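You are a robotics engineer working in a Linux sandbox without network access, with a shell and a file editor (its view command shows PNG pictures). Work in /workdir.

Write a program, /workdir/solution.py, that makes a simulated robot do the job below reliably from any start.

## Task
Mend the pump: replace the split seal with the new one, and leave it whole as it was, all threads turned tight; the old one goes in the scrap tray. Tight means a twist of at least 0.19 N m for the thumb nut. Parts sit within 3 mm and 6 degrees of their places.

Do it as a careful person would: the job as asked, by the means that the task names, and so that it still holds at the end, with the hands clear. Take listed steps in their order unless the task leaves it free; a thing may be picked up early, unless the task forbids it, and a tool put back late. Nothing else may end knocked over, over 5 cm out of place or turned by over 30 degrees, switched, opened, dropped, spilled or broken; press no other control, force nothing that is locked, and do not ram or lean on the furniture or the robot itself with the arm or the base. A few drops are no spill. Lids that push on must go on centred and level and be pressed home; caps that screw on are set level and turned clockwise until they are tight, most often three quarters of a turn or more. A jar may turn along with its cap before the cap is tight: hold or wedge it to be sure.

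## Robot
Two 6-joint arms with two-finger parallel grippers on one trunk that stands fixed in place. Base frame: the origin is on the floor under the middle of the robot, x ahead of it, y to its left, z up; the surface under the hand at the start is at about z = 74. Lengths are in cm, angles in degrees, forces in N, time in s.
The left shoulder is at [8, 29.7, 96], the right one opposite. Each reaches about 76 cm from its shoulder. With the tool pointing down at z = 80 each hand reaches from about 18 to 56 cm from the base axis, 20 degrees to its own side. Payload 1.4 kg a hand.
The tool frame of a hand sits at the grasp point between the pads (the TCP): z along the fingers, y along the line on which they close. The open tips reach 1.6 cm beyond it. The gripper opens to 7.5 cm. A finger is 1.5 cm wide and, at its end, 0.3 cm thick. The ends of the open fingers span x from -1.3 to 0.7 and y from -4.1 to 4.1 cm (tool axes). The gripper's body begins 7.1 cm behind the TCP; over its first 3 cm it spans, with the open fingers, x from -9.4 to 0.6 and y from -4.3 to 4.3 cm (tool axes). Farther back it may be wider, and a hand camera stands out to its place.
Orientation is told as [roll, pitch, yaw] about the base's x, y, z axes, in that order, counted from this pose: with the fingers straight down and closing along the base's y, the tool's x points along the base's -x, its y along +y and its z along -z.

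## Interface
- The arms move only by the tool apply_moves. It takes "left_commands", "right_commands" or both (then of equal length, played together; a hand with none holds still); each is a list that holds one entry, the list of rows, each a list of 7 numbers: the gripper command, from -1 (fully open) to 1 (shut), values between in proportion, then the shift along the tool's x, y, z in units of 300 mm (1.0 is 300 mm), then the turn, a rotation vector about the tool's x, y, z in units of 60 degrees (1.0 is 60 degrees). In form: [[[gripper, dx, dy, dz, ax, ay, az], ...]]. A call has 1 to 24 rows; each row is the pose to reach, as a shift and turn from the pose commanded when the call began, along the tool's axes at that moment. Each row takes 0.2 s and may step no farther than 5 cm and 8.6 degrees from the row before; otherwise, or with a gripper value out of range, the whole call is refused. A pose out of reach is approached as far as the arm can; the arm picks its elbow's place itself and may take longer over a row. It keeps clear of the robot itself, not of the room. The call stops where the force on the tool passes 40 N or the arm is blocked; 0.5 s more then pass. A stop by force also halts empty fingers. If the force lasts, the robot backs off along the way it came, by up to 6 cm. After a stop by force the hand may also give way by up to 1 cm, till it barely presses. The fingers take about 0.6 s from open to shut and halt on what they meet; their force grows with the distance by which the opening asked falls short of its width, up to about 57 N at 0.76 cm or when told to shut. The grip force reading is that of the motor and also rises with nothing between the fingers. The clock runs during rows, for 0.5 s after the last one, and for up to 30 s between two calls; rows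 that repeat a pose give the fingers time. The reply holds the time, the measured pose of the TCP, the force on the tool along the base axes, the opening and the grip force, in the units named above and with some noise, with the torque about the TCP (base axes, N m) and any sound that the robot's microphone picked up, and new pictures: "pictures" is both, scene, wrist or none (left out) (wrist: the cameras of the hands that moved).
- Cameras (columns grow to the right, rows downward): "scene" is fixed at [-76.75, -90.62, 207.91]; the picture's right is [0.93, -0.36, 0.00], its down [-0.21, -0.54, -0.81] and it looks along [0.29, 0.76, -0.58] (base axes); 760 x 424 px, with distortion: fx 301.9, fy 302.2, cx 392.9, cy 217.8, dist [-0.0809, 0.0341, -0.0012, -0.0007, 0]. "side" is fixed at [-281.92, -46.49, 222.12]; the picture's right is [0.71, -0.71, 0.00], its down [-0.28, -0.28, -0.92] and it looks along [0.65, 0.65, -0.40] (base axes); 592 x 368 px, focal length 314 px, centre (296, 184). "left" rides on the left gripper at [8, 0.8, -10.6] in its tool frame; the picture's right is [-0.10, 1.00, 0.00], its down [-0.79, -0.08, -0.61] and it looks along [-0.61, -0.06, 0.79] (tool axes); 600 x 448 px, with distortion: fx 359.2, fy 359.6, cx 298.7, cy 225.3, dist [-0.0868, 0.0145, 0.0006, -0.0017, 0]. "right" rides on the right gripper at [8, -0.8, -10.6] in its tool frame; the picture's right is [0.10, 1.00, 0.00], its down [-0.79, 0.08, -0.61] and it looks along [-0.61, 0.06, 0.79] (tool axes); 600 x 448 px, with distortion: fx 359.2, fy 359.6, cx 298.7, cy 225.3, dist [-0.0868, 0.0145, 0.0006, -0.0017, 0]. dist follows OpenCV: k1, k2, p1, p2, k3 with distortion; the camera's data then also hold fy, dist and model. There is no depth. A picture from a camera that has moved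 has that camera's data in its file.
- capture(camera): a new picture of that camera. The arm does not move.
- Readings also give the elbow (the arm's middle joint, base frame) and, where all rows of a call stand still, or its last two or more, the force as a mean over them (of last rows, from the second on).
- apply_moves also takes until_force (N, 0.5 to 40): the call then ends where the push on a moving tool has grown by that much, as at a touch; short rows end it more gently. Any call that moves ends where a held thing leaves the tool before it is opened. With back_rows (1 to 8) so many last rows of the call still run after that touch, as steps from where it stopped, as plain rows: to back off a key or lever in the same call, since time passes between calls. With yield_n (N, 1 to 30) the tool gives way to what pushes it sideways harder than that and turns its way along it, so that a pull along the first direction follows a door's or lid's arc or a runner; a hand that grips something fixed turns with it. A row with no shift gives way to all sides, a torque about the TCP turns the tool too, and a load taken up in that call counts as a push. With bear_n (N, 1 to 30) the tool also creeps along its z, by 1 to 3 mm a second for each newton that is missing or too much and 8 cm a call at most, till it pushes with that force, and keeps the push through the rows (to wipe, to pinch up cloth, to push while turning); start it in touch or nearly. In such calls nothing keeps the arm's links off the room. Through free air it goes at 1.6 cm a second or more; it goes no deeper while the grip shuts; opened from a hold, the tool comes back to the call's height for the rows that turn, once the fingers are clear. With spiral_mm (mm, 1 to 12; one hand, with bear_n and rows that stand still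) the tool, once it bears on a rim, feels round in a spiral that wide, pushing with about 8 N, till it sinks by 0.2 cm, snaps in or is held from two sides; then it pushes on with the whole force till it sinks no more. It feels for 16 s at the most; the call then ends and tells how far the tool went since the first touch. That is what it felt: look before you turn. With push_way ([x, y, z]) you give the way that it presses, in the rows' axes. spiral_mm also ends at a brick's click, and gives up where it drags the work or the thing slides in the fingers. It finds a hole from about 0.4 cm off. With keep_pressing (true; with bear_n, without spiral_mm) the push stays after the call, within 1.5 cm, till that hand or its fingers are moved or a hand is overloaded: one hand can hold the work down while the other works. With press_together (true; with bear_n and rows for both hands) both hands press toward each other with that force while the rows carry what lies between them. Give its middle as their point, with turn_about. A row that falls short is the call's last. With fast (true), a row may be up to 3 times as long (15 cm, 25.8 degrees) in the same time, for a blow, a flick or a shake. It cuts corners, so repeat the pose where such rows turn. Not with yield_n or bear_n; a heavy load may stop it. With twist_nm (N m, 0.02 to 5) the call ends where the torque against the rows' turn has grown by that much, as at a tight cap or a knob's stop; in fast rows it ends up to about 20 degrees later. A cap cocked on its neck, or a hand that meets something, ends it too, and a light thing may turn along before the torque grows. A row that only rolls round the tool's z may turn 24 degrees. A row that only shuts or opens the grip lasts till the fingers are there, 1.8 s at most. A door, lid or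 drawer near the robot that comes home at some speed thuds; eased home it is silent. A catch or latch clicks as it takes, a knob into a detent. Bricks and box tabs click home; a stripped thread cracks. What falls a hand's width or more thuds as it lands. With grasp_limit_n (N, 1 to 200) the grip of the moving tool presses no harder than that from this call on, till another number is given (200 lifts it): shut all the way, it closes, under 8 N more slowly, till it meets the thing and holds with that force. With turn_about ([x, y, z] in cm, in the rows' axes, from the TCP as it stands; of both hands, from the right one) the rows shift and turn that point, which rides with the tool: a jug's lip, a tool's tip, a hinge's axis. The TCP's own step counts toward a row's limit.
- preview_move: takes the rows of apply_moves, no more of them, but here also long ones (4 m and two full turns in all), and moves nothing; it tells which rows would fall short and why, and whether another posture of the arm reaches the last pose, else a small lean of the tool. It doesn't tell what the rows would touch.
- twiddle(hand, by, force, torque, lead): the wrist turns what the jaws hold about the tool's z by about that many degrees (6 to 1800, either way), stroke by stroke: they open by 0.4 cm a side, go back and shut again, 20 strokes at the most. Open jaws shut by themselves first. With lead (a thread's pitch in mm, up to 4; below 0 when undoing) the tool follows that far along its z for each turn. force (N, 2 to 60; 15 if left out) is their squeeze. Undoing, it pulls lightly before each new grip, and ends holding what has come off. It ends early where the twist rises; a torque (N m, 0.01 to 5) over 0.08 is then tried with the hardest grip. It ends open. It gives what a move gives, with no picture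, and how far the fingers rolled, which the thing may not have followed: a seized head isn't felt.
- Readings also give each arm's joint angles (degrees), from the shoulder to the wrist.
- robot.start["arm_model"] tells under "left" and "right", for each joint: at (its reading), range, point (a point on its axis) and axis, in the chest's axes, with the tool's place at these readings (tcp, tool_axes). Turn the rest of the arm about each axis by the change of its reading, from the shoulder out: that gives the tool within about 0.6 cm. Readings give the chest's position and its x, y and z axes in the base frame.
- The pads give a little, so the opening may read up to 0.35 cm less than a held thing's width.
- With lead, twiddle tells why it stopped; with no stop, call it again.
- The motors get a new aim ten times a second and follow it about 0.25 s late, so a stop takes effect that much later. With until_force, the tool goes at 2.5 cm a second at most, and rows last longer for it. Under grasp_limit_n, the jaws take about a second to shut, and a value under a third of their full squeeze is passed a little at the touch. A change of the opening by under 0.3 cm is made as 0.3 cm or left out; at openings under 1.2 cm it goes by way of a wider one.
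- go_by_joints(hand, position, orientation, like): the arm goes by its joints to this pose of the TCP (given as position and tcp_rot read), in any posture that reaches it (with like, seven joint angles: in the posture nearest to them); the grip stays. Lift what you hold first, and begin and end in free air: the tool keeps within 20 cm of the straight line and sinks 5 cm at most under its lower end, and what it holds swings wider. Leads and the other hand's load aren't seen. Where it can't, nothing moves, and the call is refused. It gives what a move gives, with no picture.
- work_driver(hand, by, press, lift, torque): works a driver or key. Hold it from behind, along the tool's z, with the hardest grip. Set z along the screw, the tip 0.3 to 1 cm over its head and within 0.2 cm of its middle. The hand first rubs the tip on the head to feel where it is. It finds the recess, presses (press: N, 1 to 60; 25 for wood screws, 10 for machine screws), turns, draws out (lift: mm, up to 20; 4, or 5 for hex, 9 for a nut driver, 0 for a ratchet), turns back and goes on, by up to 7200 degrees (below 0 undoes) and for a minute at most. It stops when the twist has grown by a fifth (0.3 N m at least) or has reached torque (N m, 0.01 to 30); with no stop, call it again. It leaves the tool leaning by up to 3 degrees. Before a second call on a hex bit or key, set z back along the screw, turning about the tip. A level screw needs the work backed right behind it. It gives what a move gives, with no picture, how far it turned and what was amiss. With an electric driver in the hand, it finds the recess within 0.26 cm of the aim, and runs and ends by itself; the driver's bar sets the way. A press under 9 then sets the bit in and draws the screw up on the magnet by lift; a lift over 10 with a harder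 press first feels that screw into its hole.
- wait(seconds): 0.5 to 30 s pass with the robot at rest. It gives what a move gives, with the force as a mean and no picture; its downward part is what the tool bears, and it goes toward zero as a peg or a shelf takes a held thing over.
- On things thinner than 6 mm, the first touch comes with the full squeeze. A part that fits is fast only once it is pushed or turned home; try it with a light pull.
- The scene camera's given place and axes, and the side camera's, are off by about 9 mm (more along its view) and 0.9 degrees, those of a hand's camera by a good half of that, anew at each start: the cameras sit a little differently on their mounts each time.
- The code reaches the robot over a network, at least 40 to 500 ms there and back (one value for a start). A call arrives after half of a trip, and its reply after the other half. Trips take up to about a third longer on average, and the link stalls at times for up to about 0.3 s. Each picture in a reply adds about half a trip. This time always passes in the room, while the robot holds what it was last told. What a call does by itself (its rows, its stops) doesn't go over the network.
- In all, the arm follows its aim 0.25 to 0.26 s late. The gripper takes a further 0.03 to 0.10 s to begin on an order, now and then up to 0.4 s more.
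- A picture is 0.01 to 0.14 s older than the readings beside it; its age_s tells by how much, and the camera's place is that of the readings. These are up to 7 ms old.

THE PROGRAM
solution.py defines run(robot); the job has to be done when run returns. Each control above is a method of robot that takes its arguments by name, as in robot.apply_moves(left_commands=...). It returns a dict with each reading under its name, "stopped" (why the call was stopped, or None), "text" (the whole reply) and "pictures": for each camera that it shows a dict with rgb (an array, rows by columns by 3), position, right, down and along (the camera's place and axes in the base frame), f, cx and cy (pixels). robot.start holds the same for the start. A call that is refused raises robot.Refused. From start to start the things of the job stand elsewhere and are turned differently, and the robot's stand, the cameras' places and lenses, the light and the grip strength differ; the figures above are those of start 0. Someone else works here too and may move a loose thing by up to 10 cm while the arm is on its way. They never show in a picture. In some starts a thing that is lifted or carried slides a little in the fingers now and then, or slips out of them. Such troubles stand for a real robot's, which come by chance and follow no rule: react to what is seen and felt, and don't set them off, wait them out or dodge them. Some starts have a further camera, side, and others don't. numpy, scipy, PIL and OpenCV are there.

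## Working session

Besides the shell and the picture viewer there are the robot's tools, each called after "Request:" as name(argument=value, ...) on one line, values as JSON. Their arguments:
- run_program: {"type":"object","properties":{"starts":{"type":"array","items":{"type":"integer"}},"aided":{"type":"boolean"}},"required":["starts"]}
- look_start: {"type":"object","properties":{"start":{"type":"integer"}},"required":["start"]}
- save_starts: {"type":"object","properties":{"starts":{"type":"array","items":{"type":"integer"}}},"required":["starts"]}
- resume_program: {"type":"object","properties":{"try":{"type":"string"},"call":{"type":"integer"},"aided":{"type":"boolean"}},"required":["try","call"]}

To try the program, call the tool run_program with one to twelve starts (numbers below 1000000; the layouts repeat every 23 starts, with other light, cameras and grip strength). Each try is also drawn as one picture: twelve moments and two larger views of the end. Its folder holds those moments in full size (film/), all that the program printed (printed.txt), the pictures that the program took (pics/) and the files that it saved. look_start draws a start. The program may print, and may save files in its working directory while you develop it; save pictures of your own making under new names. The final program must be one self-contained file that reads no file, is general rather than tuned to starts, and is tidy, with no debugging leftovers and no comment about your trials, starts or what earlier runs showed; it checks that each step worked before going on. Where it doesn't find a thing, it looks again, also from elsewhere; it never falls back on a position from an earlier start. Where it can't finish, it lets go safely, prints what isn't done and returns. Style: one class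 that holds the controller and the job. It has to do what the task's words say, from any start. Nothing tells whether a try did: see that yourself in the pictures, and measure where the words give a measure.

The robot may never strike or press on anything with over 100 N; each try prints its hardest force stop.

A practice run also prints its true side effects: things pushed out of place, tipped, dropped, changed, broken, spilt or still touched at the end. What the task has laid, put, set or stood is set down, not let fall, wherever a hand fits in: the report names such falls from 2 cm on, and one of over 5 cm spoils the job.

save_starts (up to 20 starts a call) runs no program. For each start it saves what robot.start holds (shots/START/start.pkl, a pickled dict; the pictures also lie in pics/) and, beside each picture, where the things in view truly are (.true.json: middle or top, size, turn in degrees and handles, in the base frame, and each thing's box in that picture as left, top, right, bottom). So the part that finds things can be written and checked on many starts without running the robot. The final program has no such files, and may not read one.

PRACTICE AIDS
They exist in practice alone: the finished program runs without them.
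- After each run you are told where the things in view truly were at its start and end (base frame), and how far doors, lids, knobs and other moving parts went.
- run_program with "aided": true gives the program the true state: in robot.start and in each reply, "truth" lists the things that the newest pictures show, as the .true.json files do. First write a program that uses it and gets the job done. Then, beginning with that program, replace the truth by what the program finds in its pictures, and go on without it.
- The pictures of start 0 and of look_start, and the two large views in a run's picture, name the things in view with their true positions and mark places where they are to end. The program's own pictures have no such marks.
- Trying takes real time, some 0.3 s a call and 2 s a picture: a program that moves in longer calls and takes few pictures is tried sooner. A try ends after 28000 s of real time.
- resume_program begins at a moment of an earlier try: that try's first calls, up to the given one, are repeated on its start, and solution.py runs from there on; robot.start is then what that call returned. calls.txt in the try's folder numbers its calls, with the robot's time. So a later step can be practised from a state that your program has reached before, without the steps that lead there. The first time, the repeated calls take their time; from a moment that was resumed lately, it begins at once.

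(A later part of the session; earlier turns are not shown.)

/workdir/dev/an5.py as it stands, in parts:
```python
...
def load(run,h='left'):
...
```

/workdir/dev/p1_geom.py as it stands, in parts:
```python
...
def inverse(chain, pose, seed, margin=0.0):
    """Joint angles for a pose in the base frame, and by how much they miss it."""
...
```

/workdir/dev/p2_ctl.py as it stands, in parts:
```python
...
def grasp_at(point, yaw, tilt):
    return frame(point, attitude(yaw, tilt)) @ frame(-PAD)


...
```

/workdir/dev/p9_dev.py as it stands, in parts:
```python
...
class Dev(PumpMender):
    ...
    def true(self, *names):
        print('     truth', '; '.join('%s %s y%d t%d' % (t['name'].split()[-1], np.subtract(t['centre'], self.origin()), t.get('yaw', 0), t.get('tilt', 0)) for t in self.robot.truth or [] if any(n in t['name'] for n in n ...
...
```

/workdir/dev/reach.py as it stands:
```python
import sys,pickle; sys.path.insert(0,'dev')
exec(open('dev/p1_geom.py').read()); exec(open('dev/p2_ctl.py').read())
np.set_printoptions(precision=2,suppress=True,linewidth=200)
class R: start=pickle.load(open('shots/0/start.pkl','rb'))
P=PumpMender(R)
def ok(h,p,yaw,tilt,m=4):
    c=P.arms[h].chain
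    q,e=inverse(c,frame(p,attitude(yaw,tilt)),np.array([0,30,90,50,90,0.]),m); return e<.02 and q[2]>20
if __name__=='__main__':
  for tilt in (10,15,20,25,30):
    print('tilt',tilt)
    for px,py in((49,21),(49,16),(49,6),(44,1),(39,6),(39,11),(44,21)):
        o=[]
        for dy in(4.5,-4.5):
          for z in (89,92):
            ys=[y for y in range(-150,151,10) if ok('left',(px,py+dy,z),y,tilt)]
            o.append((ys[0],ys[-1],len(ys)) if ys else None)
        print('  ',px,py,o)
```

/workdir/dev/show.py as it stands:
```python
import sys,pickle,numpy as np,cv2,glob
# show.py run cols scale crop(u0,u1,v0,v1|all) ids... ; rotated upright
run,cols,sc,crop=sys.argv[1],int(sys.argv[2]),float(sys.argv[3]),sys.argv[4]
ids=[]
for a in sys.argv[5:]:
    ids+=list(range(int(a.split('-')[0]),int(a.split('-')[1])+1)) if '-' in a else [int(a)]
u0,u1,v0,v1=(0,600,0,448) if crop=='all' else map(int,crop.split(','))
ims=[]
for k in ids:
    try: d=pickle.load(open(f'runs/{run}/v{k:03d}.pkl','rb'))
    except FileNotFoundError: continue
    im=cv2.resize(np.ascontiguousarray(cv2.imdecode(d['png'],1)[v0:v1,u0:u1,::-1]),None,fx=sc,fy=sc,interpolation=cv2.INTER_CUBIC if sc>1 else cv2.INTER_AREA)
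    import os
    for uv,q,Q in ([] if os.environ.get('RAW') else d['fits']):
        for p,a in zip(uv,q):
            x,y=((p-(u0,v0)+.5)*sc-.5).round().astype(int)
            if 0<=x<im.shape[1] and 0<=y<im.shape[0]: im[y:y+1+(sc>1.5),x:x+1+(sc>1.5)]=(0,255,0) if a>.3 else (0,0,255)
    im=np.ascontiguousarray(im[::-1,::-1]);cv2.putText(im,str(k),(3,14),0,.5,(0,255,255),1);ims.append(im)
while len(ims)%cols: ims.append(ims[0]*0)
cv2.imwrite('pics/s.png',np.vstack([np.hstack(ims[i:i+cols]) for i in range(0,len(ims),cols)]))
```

Request:
resume_program(try="012_start0", call=112, aided=true)

```text
start 0: the program ran to its end; ended at 250 s after 37 calls; force stops 0; side effects: none; picture: runs/014_start0/film.png
truly, at the start (base frame, cm): new seal middle [52.9, 2.8, 75.3], turned 132.0 degrees; pump cylinder middle [49.0, 16.0, 82.2], turned -90.0 degrees; pump piston middle [49.0, 16.0, 85.0], turned -90.0 degrees; stroke spacer middle [49.0, 16.0, 82.2], turned -90.0 degrees; guide bush middle [49.0, 16.0, 86.0], turned -90.0 degrees; pump yoke middle [49.0, 16.0, 86.9], turned -90.0 degrees; thumb nut middle [49.0, 20.5, 88.2], turned -90.0 degrees; split seal middle [49.0, 16.0, 78.5], turned -90.0 degrees; scrap tray top [58.0, -10.5, 75.2], turned -90.0 degrees; orange cloth middle [44.4, -32.3, 76.5], its own corners [[53.0, -29.8, 74.5], [51.2, -36.8, 74.5], [47.8, -36.5, 75.0], [38.3, -24.0, 74.5]], 26% lying open; cloth tray middle [46.0, -32.5, 75.2], turned -90.0 degrees; scrap tray middle [58.0, -10.5, 76.2], turned -90.0 degrees; valve block middle [49.0, 16.0, 81.8], turned -90.0 degrees; service board middle [49.0, 16.0, 74.4], turned -90.0 degrees
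truly, at the end (base frame, cm): new seal middle [52.9, 2.8, 75.3], turned 132.0 degrees; pump cylinder middle [50.4, 40.7, 78.0], turned -89.0 degrees; pump yoke middle [50.4, 40.7, 82.7], turned -88.0 degrees; split seal middle [49.0, 16.0, 79.9], turned -90.0 degrees; scrap tray top [58.0, -10.5, 75.2], turned -90.0 degrees; valve block middle [49.0, 16.0, 81.8], turned -90.0 degrees; service board middle [49.0, 16.0, 74.4], turned -90.0 degrees; orange cloth middle [44.4, -32.3, 76.5], its own corners [[53.0, -29.8, 74.5], [51.2, -36.8, 74.5], [47.8, -36.5, 75.0], [38.3, -24.0, 74.5]], 26% lying open; cloth tray middle [46.0, -32.5, 75.2], turned -90.0 degrees; pump leaflet middle [76.4, 16.3, 87.3], turned -90.0 degrees; scrap tray middle [58.0, -10.5, 76.2], turned -90.0 degrees; pink mailer front wall middle [45.0, 23.7, 50.1], turned to 0.0 degrees (shut 90.0, open 0.0)
truly, parts that move: pink mailer front wall turns from 90 (shut) to 0 (open) degrees: 0 at the start, 0 to 0 on the way, 0 at the end
27.1 F [-1.3, 0.8, -9.0] T [-0.01, -0.15, -0.02] sl [-0.03 -4.   -2.23 -2.52 -1.67 -0.12] t 241.9
  v59 reg True q 0.43 n 303 step [-0.04 -0.01 -0.    0.02  0.08 -0.  ] sd [0.01 0.02 0.02 0.17 0.08 0.09]
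     truth seal [0.1 0.  4.1] y-90 t0; block [0. 0. 7.] y-90 t0
pull 14 [0.18 0.19 6.36] yaw -89.9 tilt 19.5 roll 0.2 w 5.1 27.1 F [-2.3, 1.4, -8.4] T [0.01, -0.14, -0.05] sl [ 0.04 -2.75 -2.67 -2.65 -1.88 -0.32] t 243.0
  v60 reg True q 0.52 n 307 step [-0.01  0.03 -0.02  0.14  0.12 -0.01] sd [0.01 0.02 0.02 0.17 0.08 0.09]
     truth seal [0.1 0.  4.2] y-90 t0; block [0. 0. 7.] y-90 t0
pull 16 [0.15 0.09 6.54] yaw -89.9 tilt 19.4 roll -0.0 w 5.1 26.9 F [-3.7, 2.0, -9.6] T [0.05, -0.18, -0.01] sl [ 0.08 -3.35 -2.58 -3.52 -2.04 -0.42] t 244.2
  v61 reg True q 0.47 n 299 step [-0.01  0.01 -0.    0.01  0.08  0.04] sd [0.01 0.02 0.02 0.17 0.08 0.09]
     truth seal [0.1 0.  4.3] y-90 t0; block [0. 0. 7.] y-90 t0
pull 18 [0.23 0.17 6.6 ] yaw -89.8 tilt 19.5 roll 0.0 w 5.1 26.8 F [0.7, 0.1, -8.6] T [0.08, -0.06, 0.0] sl [ 0.05 -3.94 -1.73 -3.73 -2.17 -0.43] t 245.3
  v62 reg True q 0.46 n 301 step [-0.03 -0.03 -0.02 -0.01  0.12 -0.02] sd [0.01 0.02 0.02 0.17 0.08 0.09]
     truth seal [0.1 0.  4.3] y-90 t0; block [0. 0. 7.] y-90 t0
pull 20 [0.19 0.17 6.86] yaw -89.8 tilt 19.6 roll 0.2 w 5.1 27.3 F [-3.1, 0.5, -9.0] T [0.02, -0.08, -0.06] sl [ 0.14 -4.08 -2.3  -4.03 -2.32 -0.5 ] t 246.5
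  v63 reg True q 0.45 n 303 step [-0.03 -0.01  0.   -0.    0.06  0.01] sd [0.01 0.02 0.02 0.17 0.08 0.09]
     truth seal [0.1 0.  4.6] y-90 t0; block [0. 0. 7.] y-90 t0
pull 22 [0.18 0.05 7.16] yaw -89.8 tilt 19.6 roll 0.3 w 5.1 27.2 F [0.9, 0.8, -9.8] T [-0.03, -0.12, 0.0] sl [ 0.12 -4.43 -2.44 -4.62 -2.57 -0.7 ] t 247.7
  v64 reg True q 0.41 n 299 step [-0.05  0.01 -0.03  0.01  0.06  0.07] sd [0.01 0.03 0.03 0.19 0.08 0.1 ]
     truth seal [0.1 0.  4.8] y-90 t0; block [0. 0. 7.] y-90 t0
   [call 148 stopped: stopped in row 4 (left hand): the held thing left the tool; the commanded pose is now the measured one]
   [call 148] stopped in row 4 (left hand): the held thing left the tool; the commanded pose is now the measured one
  v65 reg True q 0.48 n 382 step [ 0.05 -0.02  0.05 -0.1  -0.   -0.04] sd [0.01 0.04 0.03 0.14 0.09 0.08]
     truth seal [0.  0.  5.1] y-90 t2; block [0. 0. 7.] y-90 t0
out [ 0.37  0.12 10.5 ] yaw -90.3 tilt 19.3 roll 1.1 w 3.53 0.1 F [-0.1, 0.6, 0.7] T [0.03, 0.02, 0.03] sl [-0.21  0.22 -0.24 -0.01 -0.03 -0.2 ] t 249.8
== checkpoint out call 149 t 249.8
```

```bash
cd /workdir; grep -v '  v[0-9]' runs/014_start0/printed.txt | cut -c1-200 | head -30; RAW=1 python3 dev/show.py 014_start0 3 1.3 120,480,0,330 48 50 52 53 58 64
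```

```text
miss [-0.03 -0.06 -0.25 -0.21 -0.04 -0.14]
above [0.03 0.02 7.62] yaw -89.8 tilt 19.3 roll -0.0 w 6.44 0.0 F [0.1, 0.3, 1.5] T [0.05, -0.05, 0.05] sl [-0.2   1.15  0.62 -0.85 -0.68 -0.47] t 228.5
miss [ 0.06 -0.11 -0.16 -0.32 -0.04 -0.06]
at [-0.06  0.07  6.52] yaw -89.9 tilt 19.2 roll -0.0 w 6.44 0.1 F [0.7, -0.1, 1.9] T [0.04, 0.05, 0.06] sl [-0.25  1.22  0.41 -0.78 -0.76 -0.49] t 229.9
miss [ 0.02 -0.12 -0.11 -0.42 -0.15 -0.02]
at [-0.02  0.08  5.87] yaw -89.9 tilt 19.1 roll -0.2 w 6.44 0.1 F [-0.3, -0.4, 1.4] T [0.02, 0.08, 0.02] sl [-0.2   0.96  0.85 -1.13 -0.81 -0.38] t 231.3
miss [ 0.01 -0.09 -0.63 -0.33 -0.06  0.02]
at [-0.01  0.05  5.79] yaw -90.0 tilt 19.2 roll -0.1 w 6.44 1.2 F [-1.0, 0.6, 4.8] T [-0.2, -0.05, -0.02] sl [-0.26  1.55  1.02 -1.77 -0.78 -0.31] t 232.7
shut [0.14 0.16 5.78] yaw -90.0 tilt 19.3 roll -0.0 w 5.1 26.5 F [1.2, 0.1, 1.4] T [0.04, 0.09, -0.02] sl [ 0.02  0.73  0.63 -0.59 -0.41 -0.08] t 235.0
     truth seal [0.  0.  3.7] y-90 t0; block [0. 0. 7.] y-90 t0
== checkpoint gripped call 125 t 235.0
pull 2 [0.19 0.07 5.92] yaw -90.1 tilt 19.3 roll 0.1 w 5.1 26.7 F [-1.2, 0.5, -4.1] T [0.01, -0.16, -0.03] sl [-0.11 -1.66 -0.52 -0.99 -0.73 -0.25] t 236.1
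     truth seal [0.  0.  3.7] y-90 t0; block [0. 0. 7.] y-90 t0
pull 4 [0.18 0.17 5.97] yaw -90.0 tilt 19.4 roll 0.1 w 5.1 27.1 F [0.3, 0.7, -6.7] T [0.03, -0.02, -0.01] sl [ 0.05 -2.21 -0.9  -1.22 -0.84 -0.15] t 237.3
     truth seal [0.  0.  3.7] y-90 t0; block [0. 0. 7.] y-90 t0
pull 6 [0.16 0.13 5.93] yaw -90.1 tilt 19.4 roll 0.1 w 5.1 27.0 F [1.1, 0.0, -8.1] T [0.03, -0.07, -0.05] sl [ 0.07 -2.79 -1.24 -1.42 -1.07 -0.2 ] t 238.4
     truth seal [0.  0.  3.7] y-90 t0; block [0. 0. 7.] y-90 t0
pull 8 [0.15 0.18 6.03] yaw -89.9 tilt 19.3 roll 0.1 w 5.1 26.1 F [0.5, -0.4, -7.1] T [0.02, -0.05, -0.02] sl [ 0.02 -3.27 -1.61 -1.69 -1.3  -0.15] t 239.6
     truth seal [0.  0.  3.8] y-90 t0; block [0. 0. 7.] y-90 t0
pull 10 [0.15 0.1  6.12] yaw -90.1 tilt 19.4 roll 0.0 w 5.1 26.8 F [0.6, 1.0, -8.4] T [-0.05, -0.13, -0.05] sl [ 0.17 -3.77 -1.91 -2.02 -1.42  0.09] t 240.8
     truth seal [0.1 0.  3.9] y-90 t0; block [0. 0. 7.] y-90 t0
pull 12 [0.2  0.16 6.4 ] yaw -90.0 tilt 19.5 roll 0.2 w 5.1 27.1 F [-1.3, 0.8, -9.0] T [-0.01, -0.15, -0.02] sl [-0.03 -4.   -2.23 -2.52 -1.67 -0.12] t 241.9
     truth seal [0.1 0.  4.1] y-90 t0; block [0. 0. 7.] y-90 t0
pull 14 [0.18 0.19 6.36] yaw -89.9 tilt 19.5 roll 0.2 w 5.1 27.1 F [-2.3, 1.4, -8.4] T [0.01, -0.14, -0.05] sl [ 0.04 -2.75 -2.67 -2.65 -1.88 -0.32] t 243.0
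     truth seal [0.1 0.  4.2] y-90 t0; block [0. 0. 7.] y-90 t0
pull 16 [0.15 0.09 6.54] yaw -89.9 tilt 19.4 roll -0.0 w 5.1 26.9 F [-3.7, 2.0, -9.6] T [0.05, -0.18, -0.01] sl [ 0.08 -3.35 -2.58 -3.52 -2.04 -0.42] t 244.2
     truth seal [0.1 0.  4.3] y-90 t0; block [0. 0. 7.] y-90 t0
pull 18 [0.23 0.17 6.6 ] yaw -89.8 tilt 19.5 roll 0.0 w 5.1 26.8 F [0.7, 0.1, -8.6] T [0.08, -0.06, 0.0] sl [ 0.05 -3.94 -1.73 -3.73 -2.17 -0.43] t 245.3
     truth seal [0.1 0.  4.3] y-90 t0; block [0. 0. 7.] y-90 t0
pull 20 [0.19 0.17 6.86] yaw -89.8 tilt 19.6 roll 0.2 w 5.1 27.3 F [-3.1, 0.5, -9.0] T [0.02, -0.08, -0.06] sl [ 0.14 -4.08 -2.3  -4.03 -2.32 -0.5 ] t 246.5
```

View /workdir/pics/s.png

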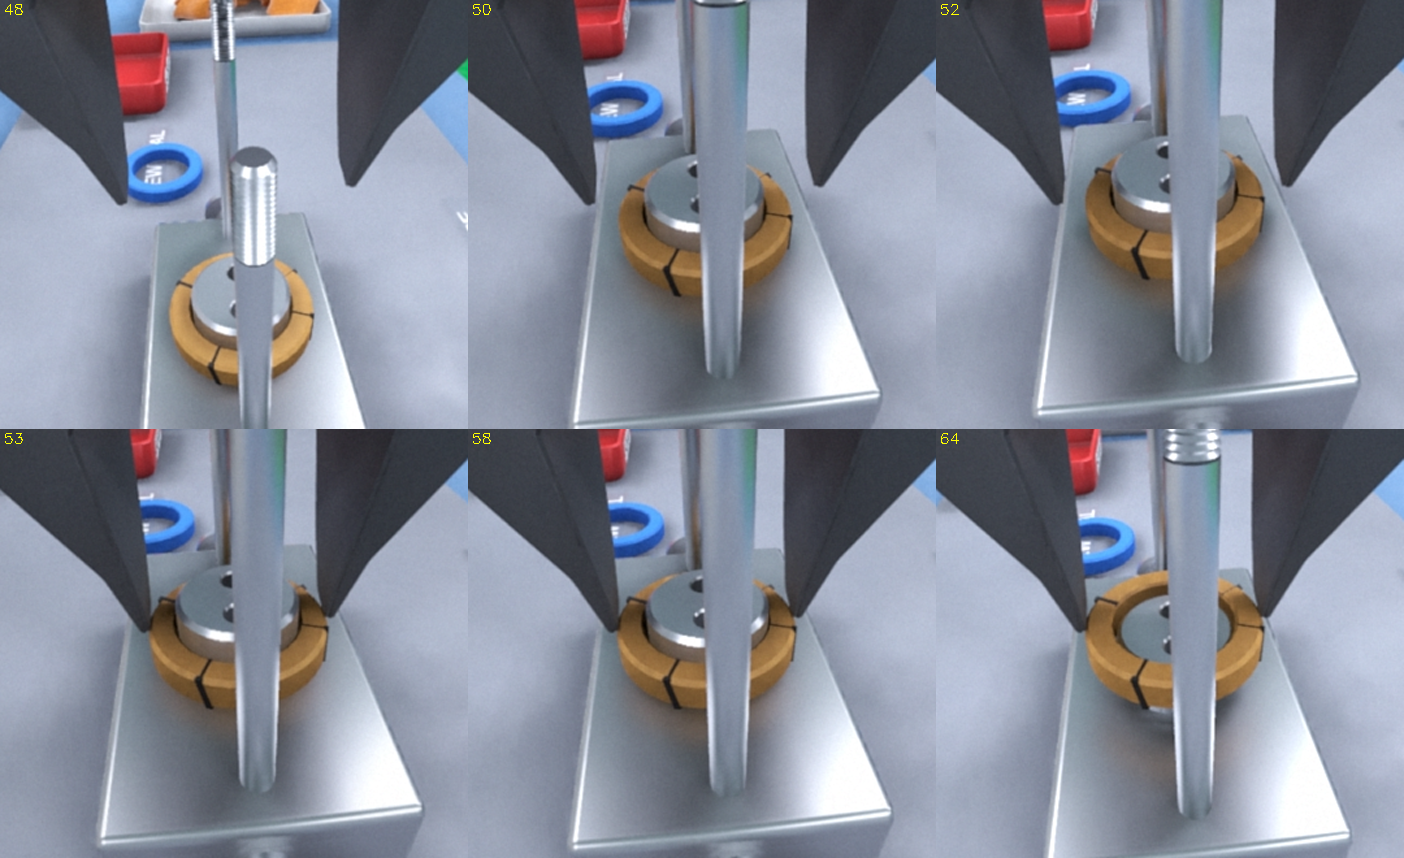

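```bash
cd /workdir; cat > dev/reach3.py <<'E'
exec(open('dev/reach.py').read().split('if __name__')[0])
print(P.arms['left'].chain.range.T)
def q(h,p,yaw,tilt):
    c=P.arms[h].chain
    a,e=inverse(c,grasp_at(p,yaw,tilt),np.array([0,40,80,50,90,0.]),0); return a if e<.02 else None
for px in (39,44,49):
  for py in (1,11,21):
    print(px,py,*[None if (a:=q('left',(px,py,z),-90,22.5)) is None else a.round() for z in (79,93)])
print('max distance from the shoulder, radial heading')
for tilt in (10,20,22.5,30,40,45):
  for z in (75.6,80,90):
    o=[]
    for dy in (0,-30,-60,30):
      r=30
      while (a:=q('left',(8+r*.8,29.7-r*.6,z),-37+dy,tilt)) is not None and a[2]>25 and a[3]>P.arms['left'].chain.range[3,0]+4: r+=.5
      o.append(r)
    print(tilt,z,o)
E
python3 dev/reach3.py
```

```text
[[-148.  -88.    2.  -88.    2. -118.]
 [ 173.  118.  175.   88.  178.  118.]]
39 1 [ 38.  39.  95.  32.  73. -49.] [ 38.  30.  76.  60.  73. -49.]
39 11 [ 26.  30. 110.  30.  70. -62.] [ 26.  19.  92.  59.  70. -62.]
39 21 [ 11.  25. 117.  34.  68. -78.] [ 11.  13.  98.  64.  68. -78.]
44 1 [ 35.  47.  80.  40.  72. -53.] [ 35.  41.  58.  68.  72. -53.]
44 11 [ 23.  38.  96.  37.  69. -65.] [ 23.  29.  76.  65.  69. -65.]
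44 21 [  9.  34. 102.  40.  68. -80.] [  9.  24.  84.  68.  68. -80.]
49 1 [ 31.  58.  60.  50.  71. -57.] None
49 11 [ 21.  48.  78.  46.  69. -68.] [ 21.  42.  55.  74.  69. -68.]
49 21 [  8.  44.  86.  47.  68. -81.] [  8.  37.  64.  75.  68. -81.]
max distance from the shoulder, radial heading
10 75.6 [51.5, 51.5, 51.5, 51.5]
10 80 [51.0, 51.0, 51.0, 51.0]
10 90 [48.0, 48.0, 48.0, 48.0]
20 75.6 [56.0, 55.5, 53.5, 55.5]
20 80 [55.5, 55.0, 53.0, 55.0]
20 90 [52.5, 52.0, 50.0, 52.0]
22.5 75.6 [57.0, 56.5, 54.0, 56.5]
22.5 80 [56.5, 56.0, 53.5, 56.0]
22.5 90 [54.0, 53.0, 50.5, 53.0]
30 75.6 [60.5, 59.0, 55.5, 59.5]
30 80 [60.0, 58.5, 55.0, 59.0]
30 90 [57.5, 56.0, 52.5, 56.0]
40 75.6 [64.5, 62.5, 57.5, 63.0]
40 80 [64.5, 62.5, 57.0, 62.5]
40 90 [62.0, 60.0, 54.5, 60.5]
45 75.6 [66.5, 64.5, 58.0, 64.5]
45 80 [66.5, 64.0, 58.0, 64.5]
45 90 [64.5, 62.0, 55.5, 62.5]
```

```bash
cd /workdir; python3 - <<'E'
import json,glob,numpy as np
for s in range(20):
    T={}
    for f in glob.glob(f'shots/{s}/pics/*.true.json'):
        for t in json.load(open(f))['things']:
            if 'centre' in t: T[t['name']]=t
    p=np.array(T['valve block']['centre'][:2]); n=T.get('new seal')
    o=[k for k in T if k not in('new seal','pump cylinder','pump piston','stroke spacer','guide bush','pump yoke','thumb nut','split seal','scrap tray','valve block','service board')]
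    print(s,p,T['valve block']['yaw'],'seal',None if n is None else (np.array(n['centre'][:2])-p).round(1), None if n is None else round(np.hypot(n['centre'][0]-8,n['centre'][1]-29.7),1),'tray',np.array(T['scrap tray']['centre'][:2])-p if 'scrap tray' in T else None,[(k,(np.array(T[k]['centre'])-[*p,74.8]).round(0).tolist(),T[k].get('size')) for k in o if abs(T[k]['centre'][2]-82)<12 and np.hypot(*(np.array(T[k]['centre'][:2])-p))<45 and 'cloth' not in k and 'leaflet' not in k])
print(T.get('pump leaflet'))
E
```

```text
0 [49. 16.] -90.0 seal [  3.9 -13.2] 52.3 tray [  9.  -26.5] []
1 [39. 11.] -90.0 seal [  5.6 -12.6] 48.2 tray [  9.  -26.5] []
2 [49. 11.] -90.0 seal [  5.8 -13. ] 56.5 tray [  9.  -26.5] []
3 [44.  1.] -90.0 seal [ 8.9 -4.1] 55.6 tray [  9.  -26.5] []
4 [44. 16.] -90.0 seal [11.3 -4.1] 50.5 tray [  9.  -26.5] []
5 [49. 11.] -90.0 seal [ -0.8 -15.4] 52.7 tray [  9.  -26.5] []
6 [44. 16.] -90.0 seal [  1.5 -16.9] 48.4 tray [  9.  -26.5] []
7 [49.  6.] -90.0 seal [ -2.6 -15.7] 55.0 tray [  9.  -26.5] []
8 [49. 11.] -90.0 seal [ -1.2 -13.8] 51.4 tray [  9.  -26.5] []
9 [44.  1.] -90.0 seal [  5.7 -14.9] 60.3 tray [  9.  -26.5] []
10 [49. 21.] -90.0 seal [  9.9 -12.3] 55.1 tray [  9.  -26.5] []
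11 [49. 16.] -90.0 seal [ 9.4 -4.2] 53.5 tray [  9.  -26.5] []
12 [49. 21.] -90.0 seal [  2.4 -15.7] 49.8 tray [  9.  -26.5] []
13 [44. 16.] -90.0 seal [  4.8 -14.7] 49.7 tray [  9.  -26.5] []
14 [44. 21.] -90.0 seal None None tray [  9.  -26.5] []
15 [39.  6.] -90.0 seal [  0.  -16.1] 50.4 tray [  9.  -26.5] []
16 [44. 16.] -90.0 seal [10.1 -7.6] 50.8 tray [  9.  -26.5] []
17 [39.  6.] -90.0 seal [  8.8 -10.9] 52.7 tray [  9.  -26.5] []
18 [44. 11.] -90.0 seal [ -2.7 -13.2] 46.1 tray [  9.  -26.5] []
19 [49. 11.] -90.0 seal [  2.4 -15.9] 55.5 tray [  9.  -26.5] []
None
```

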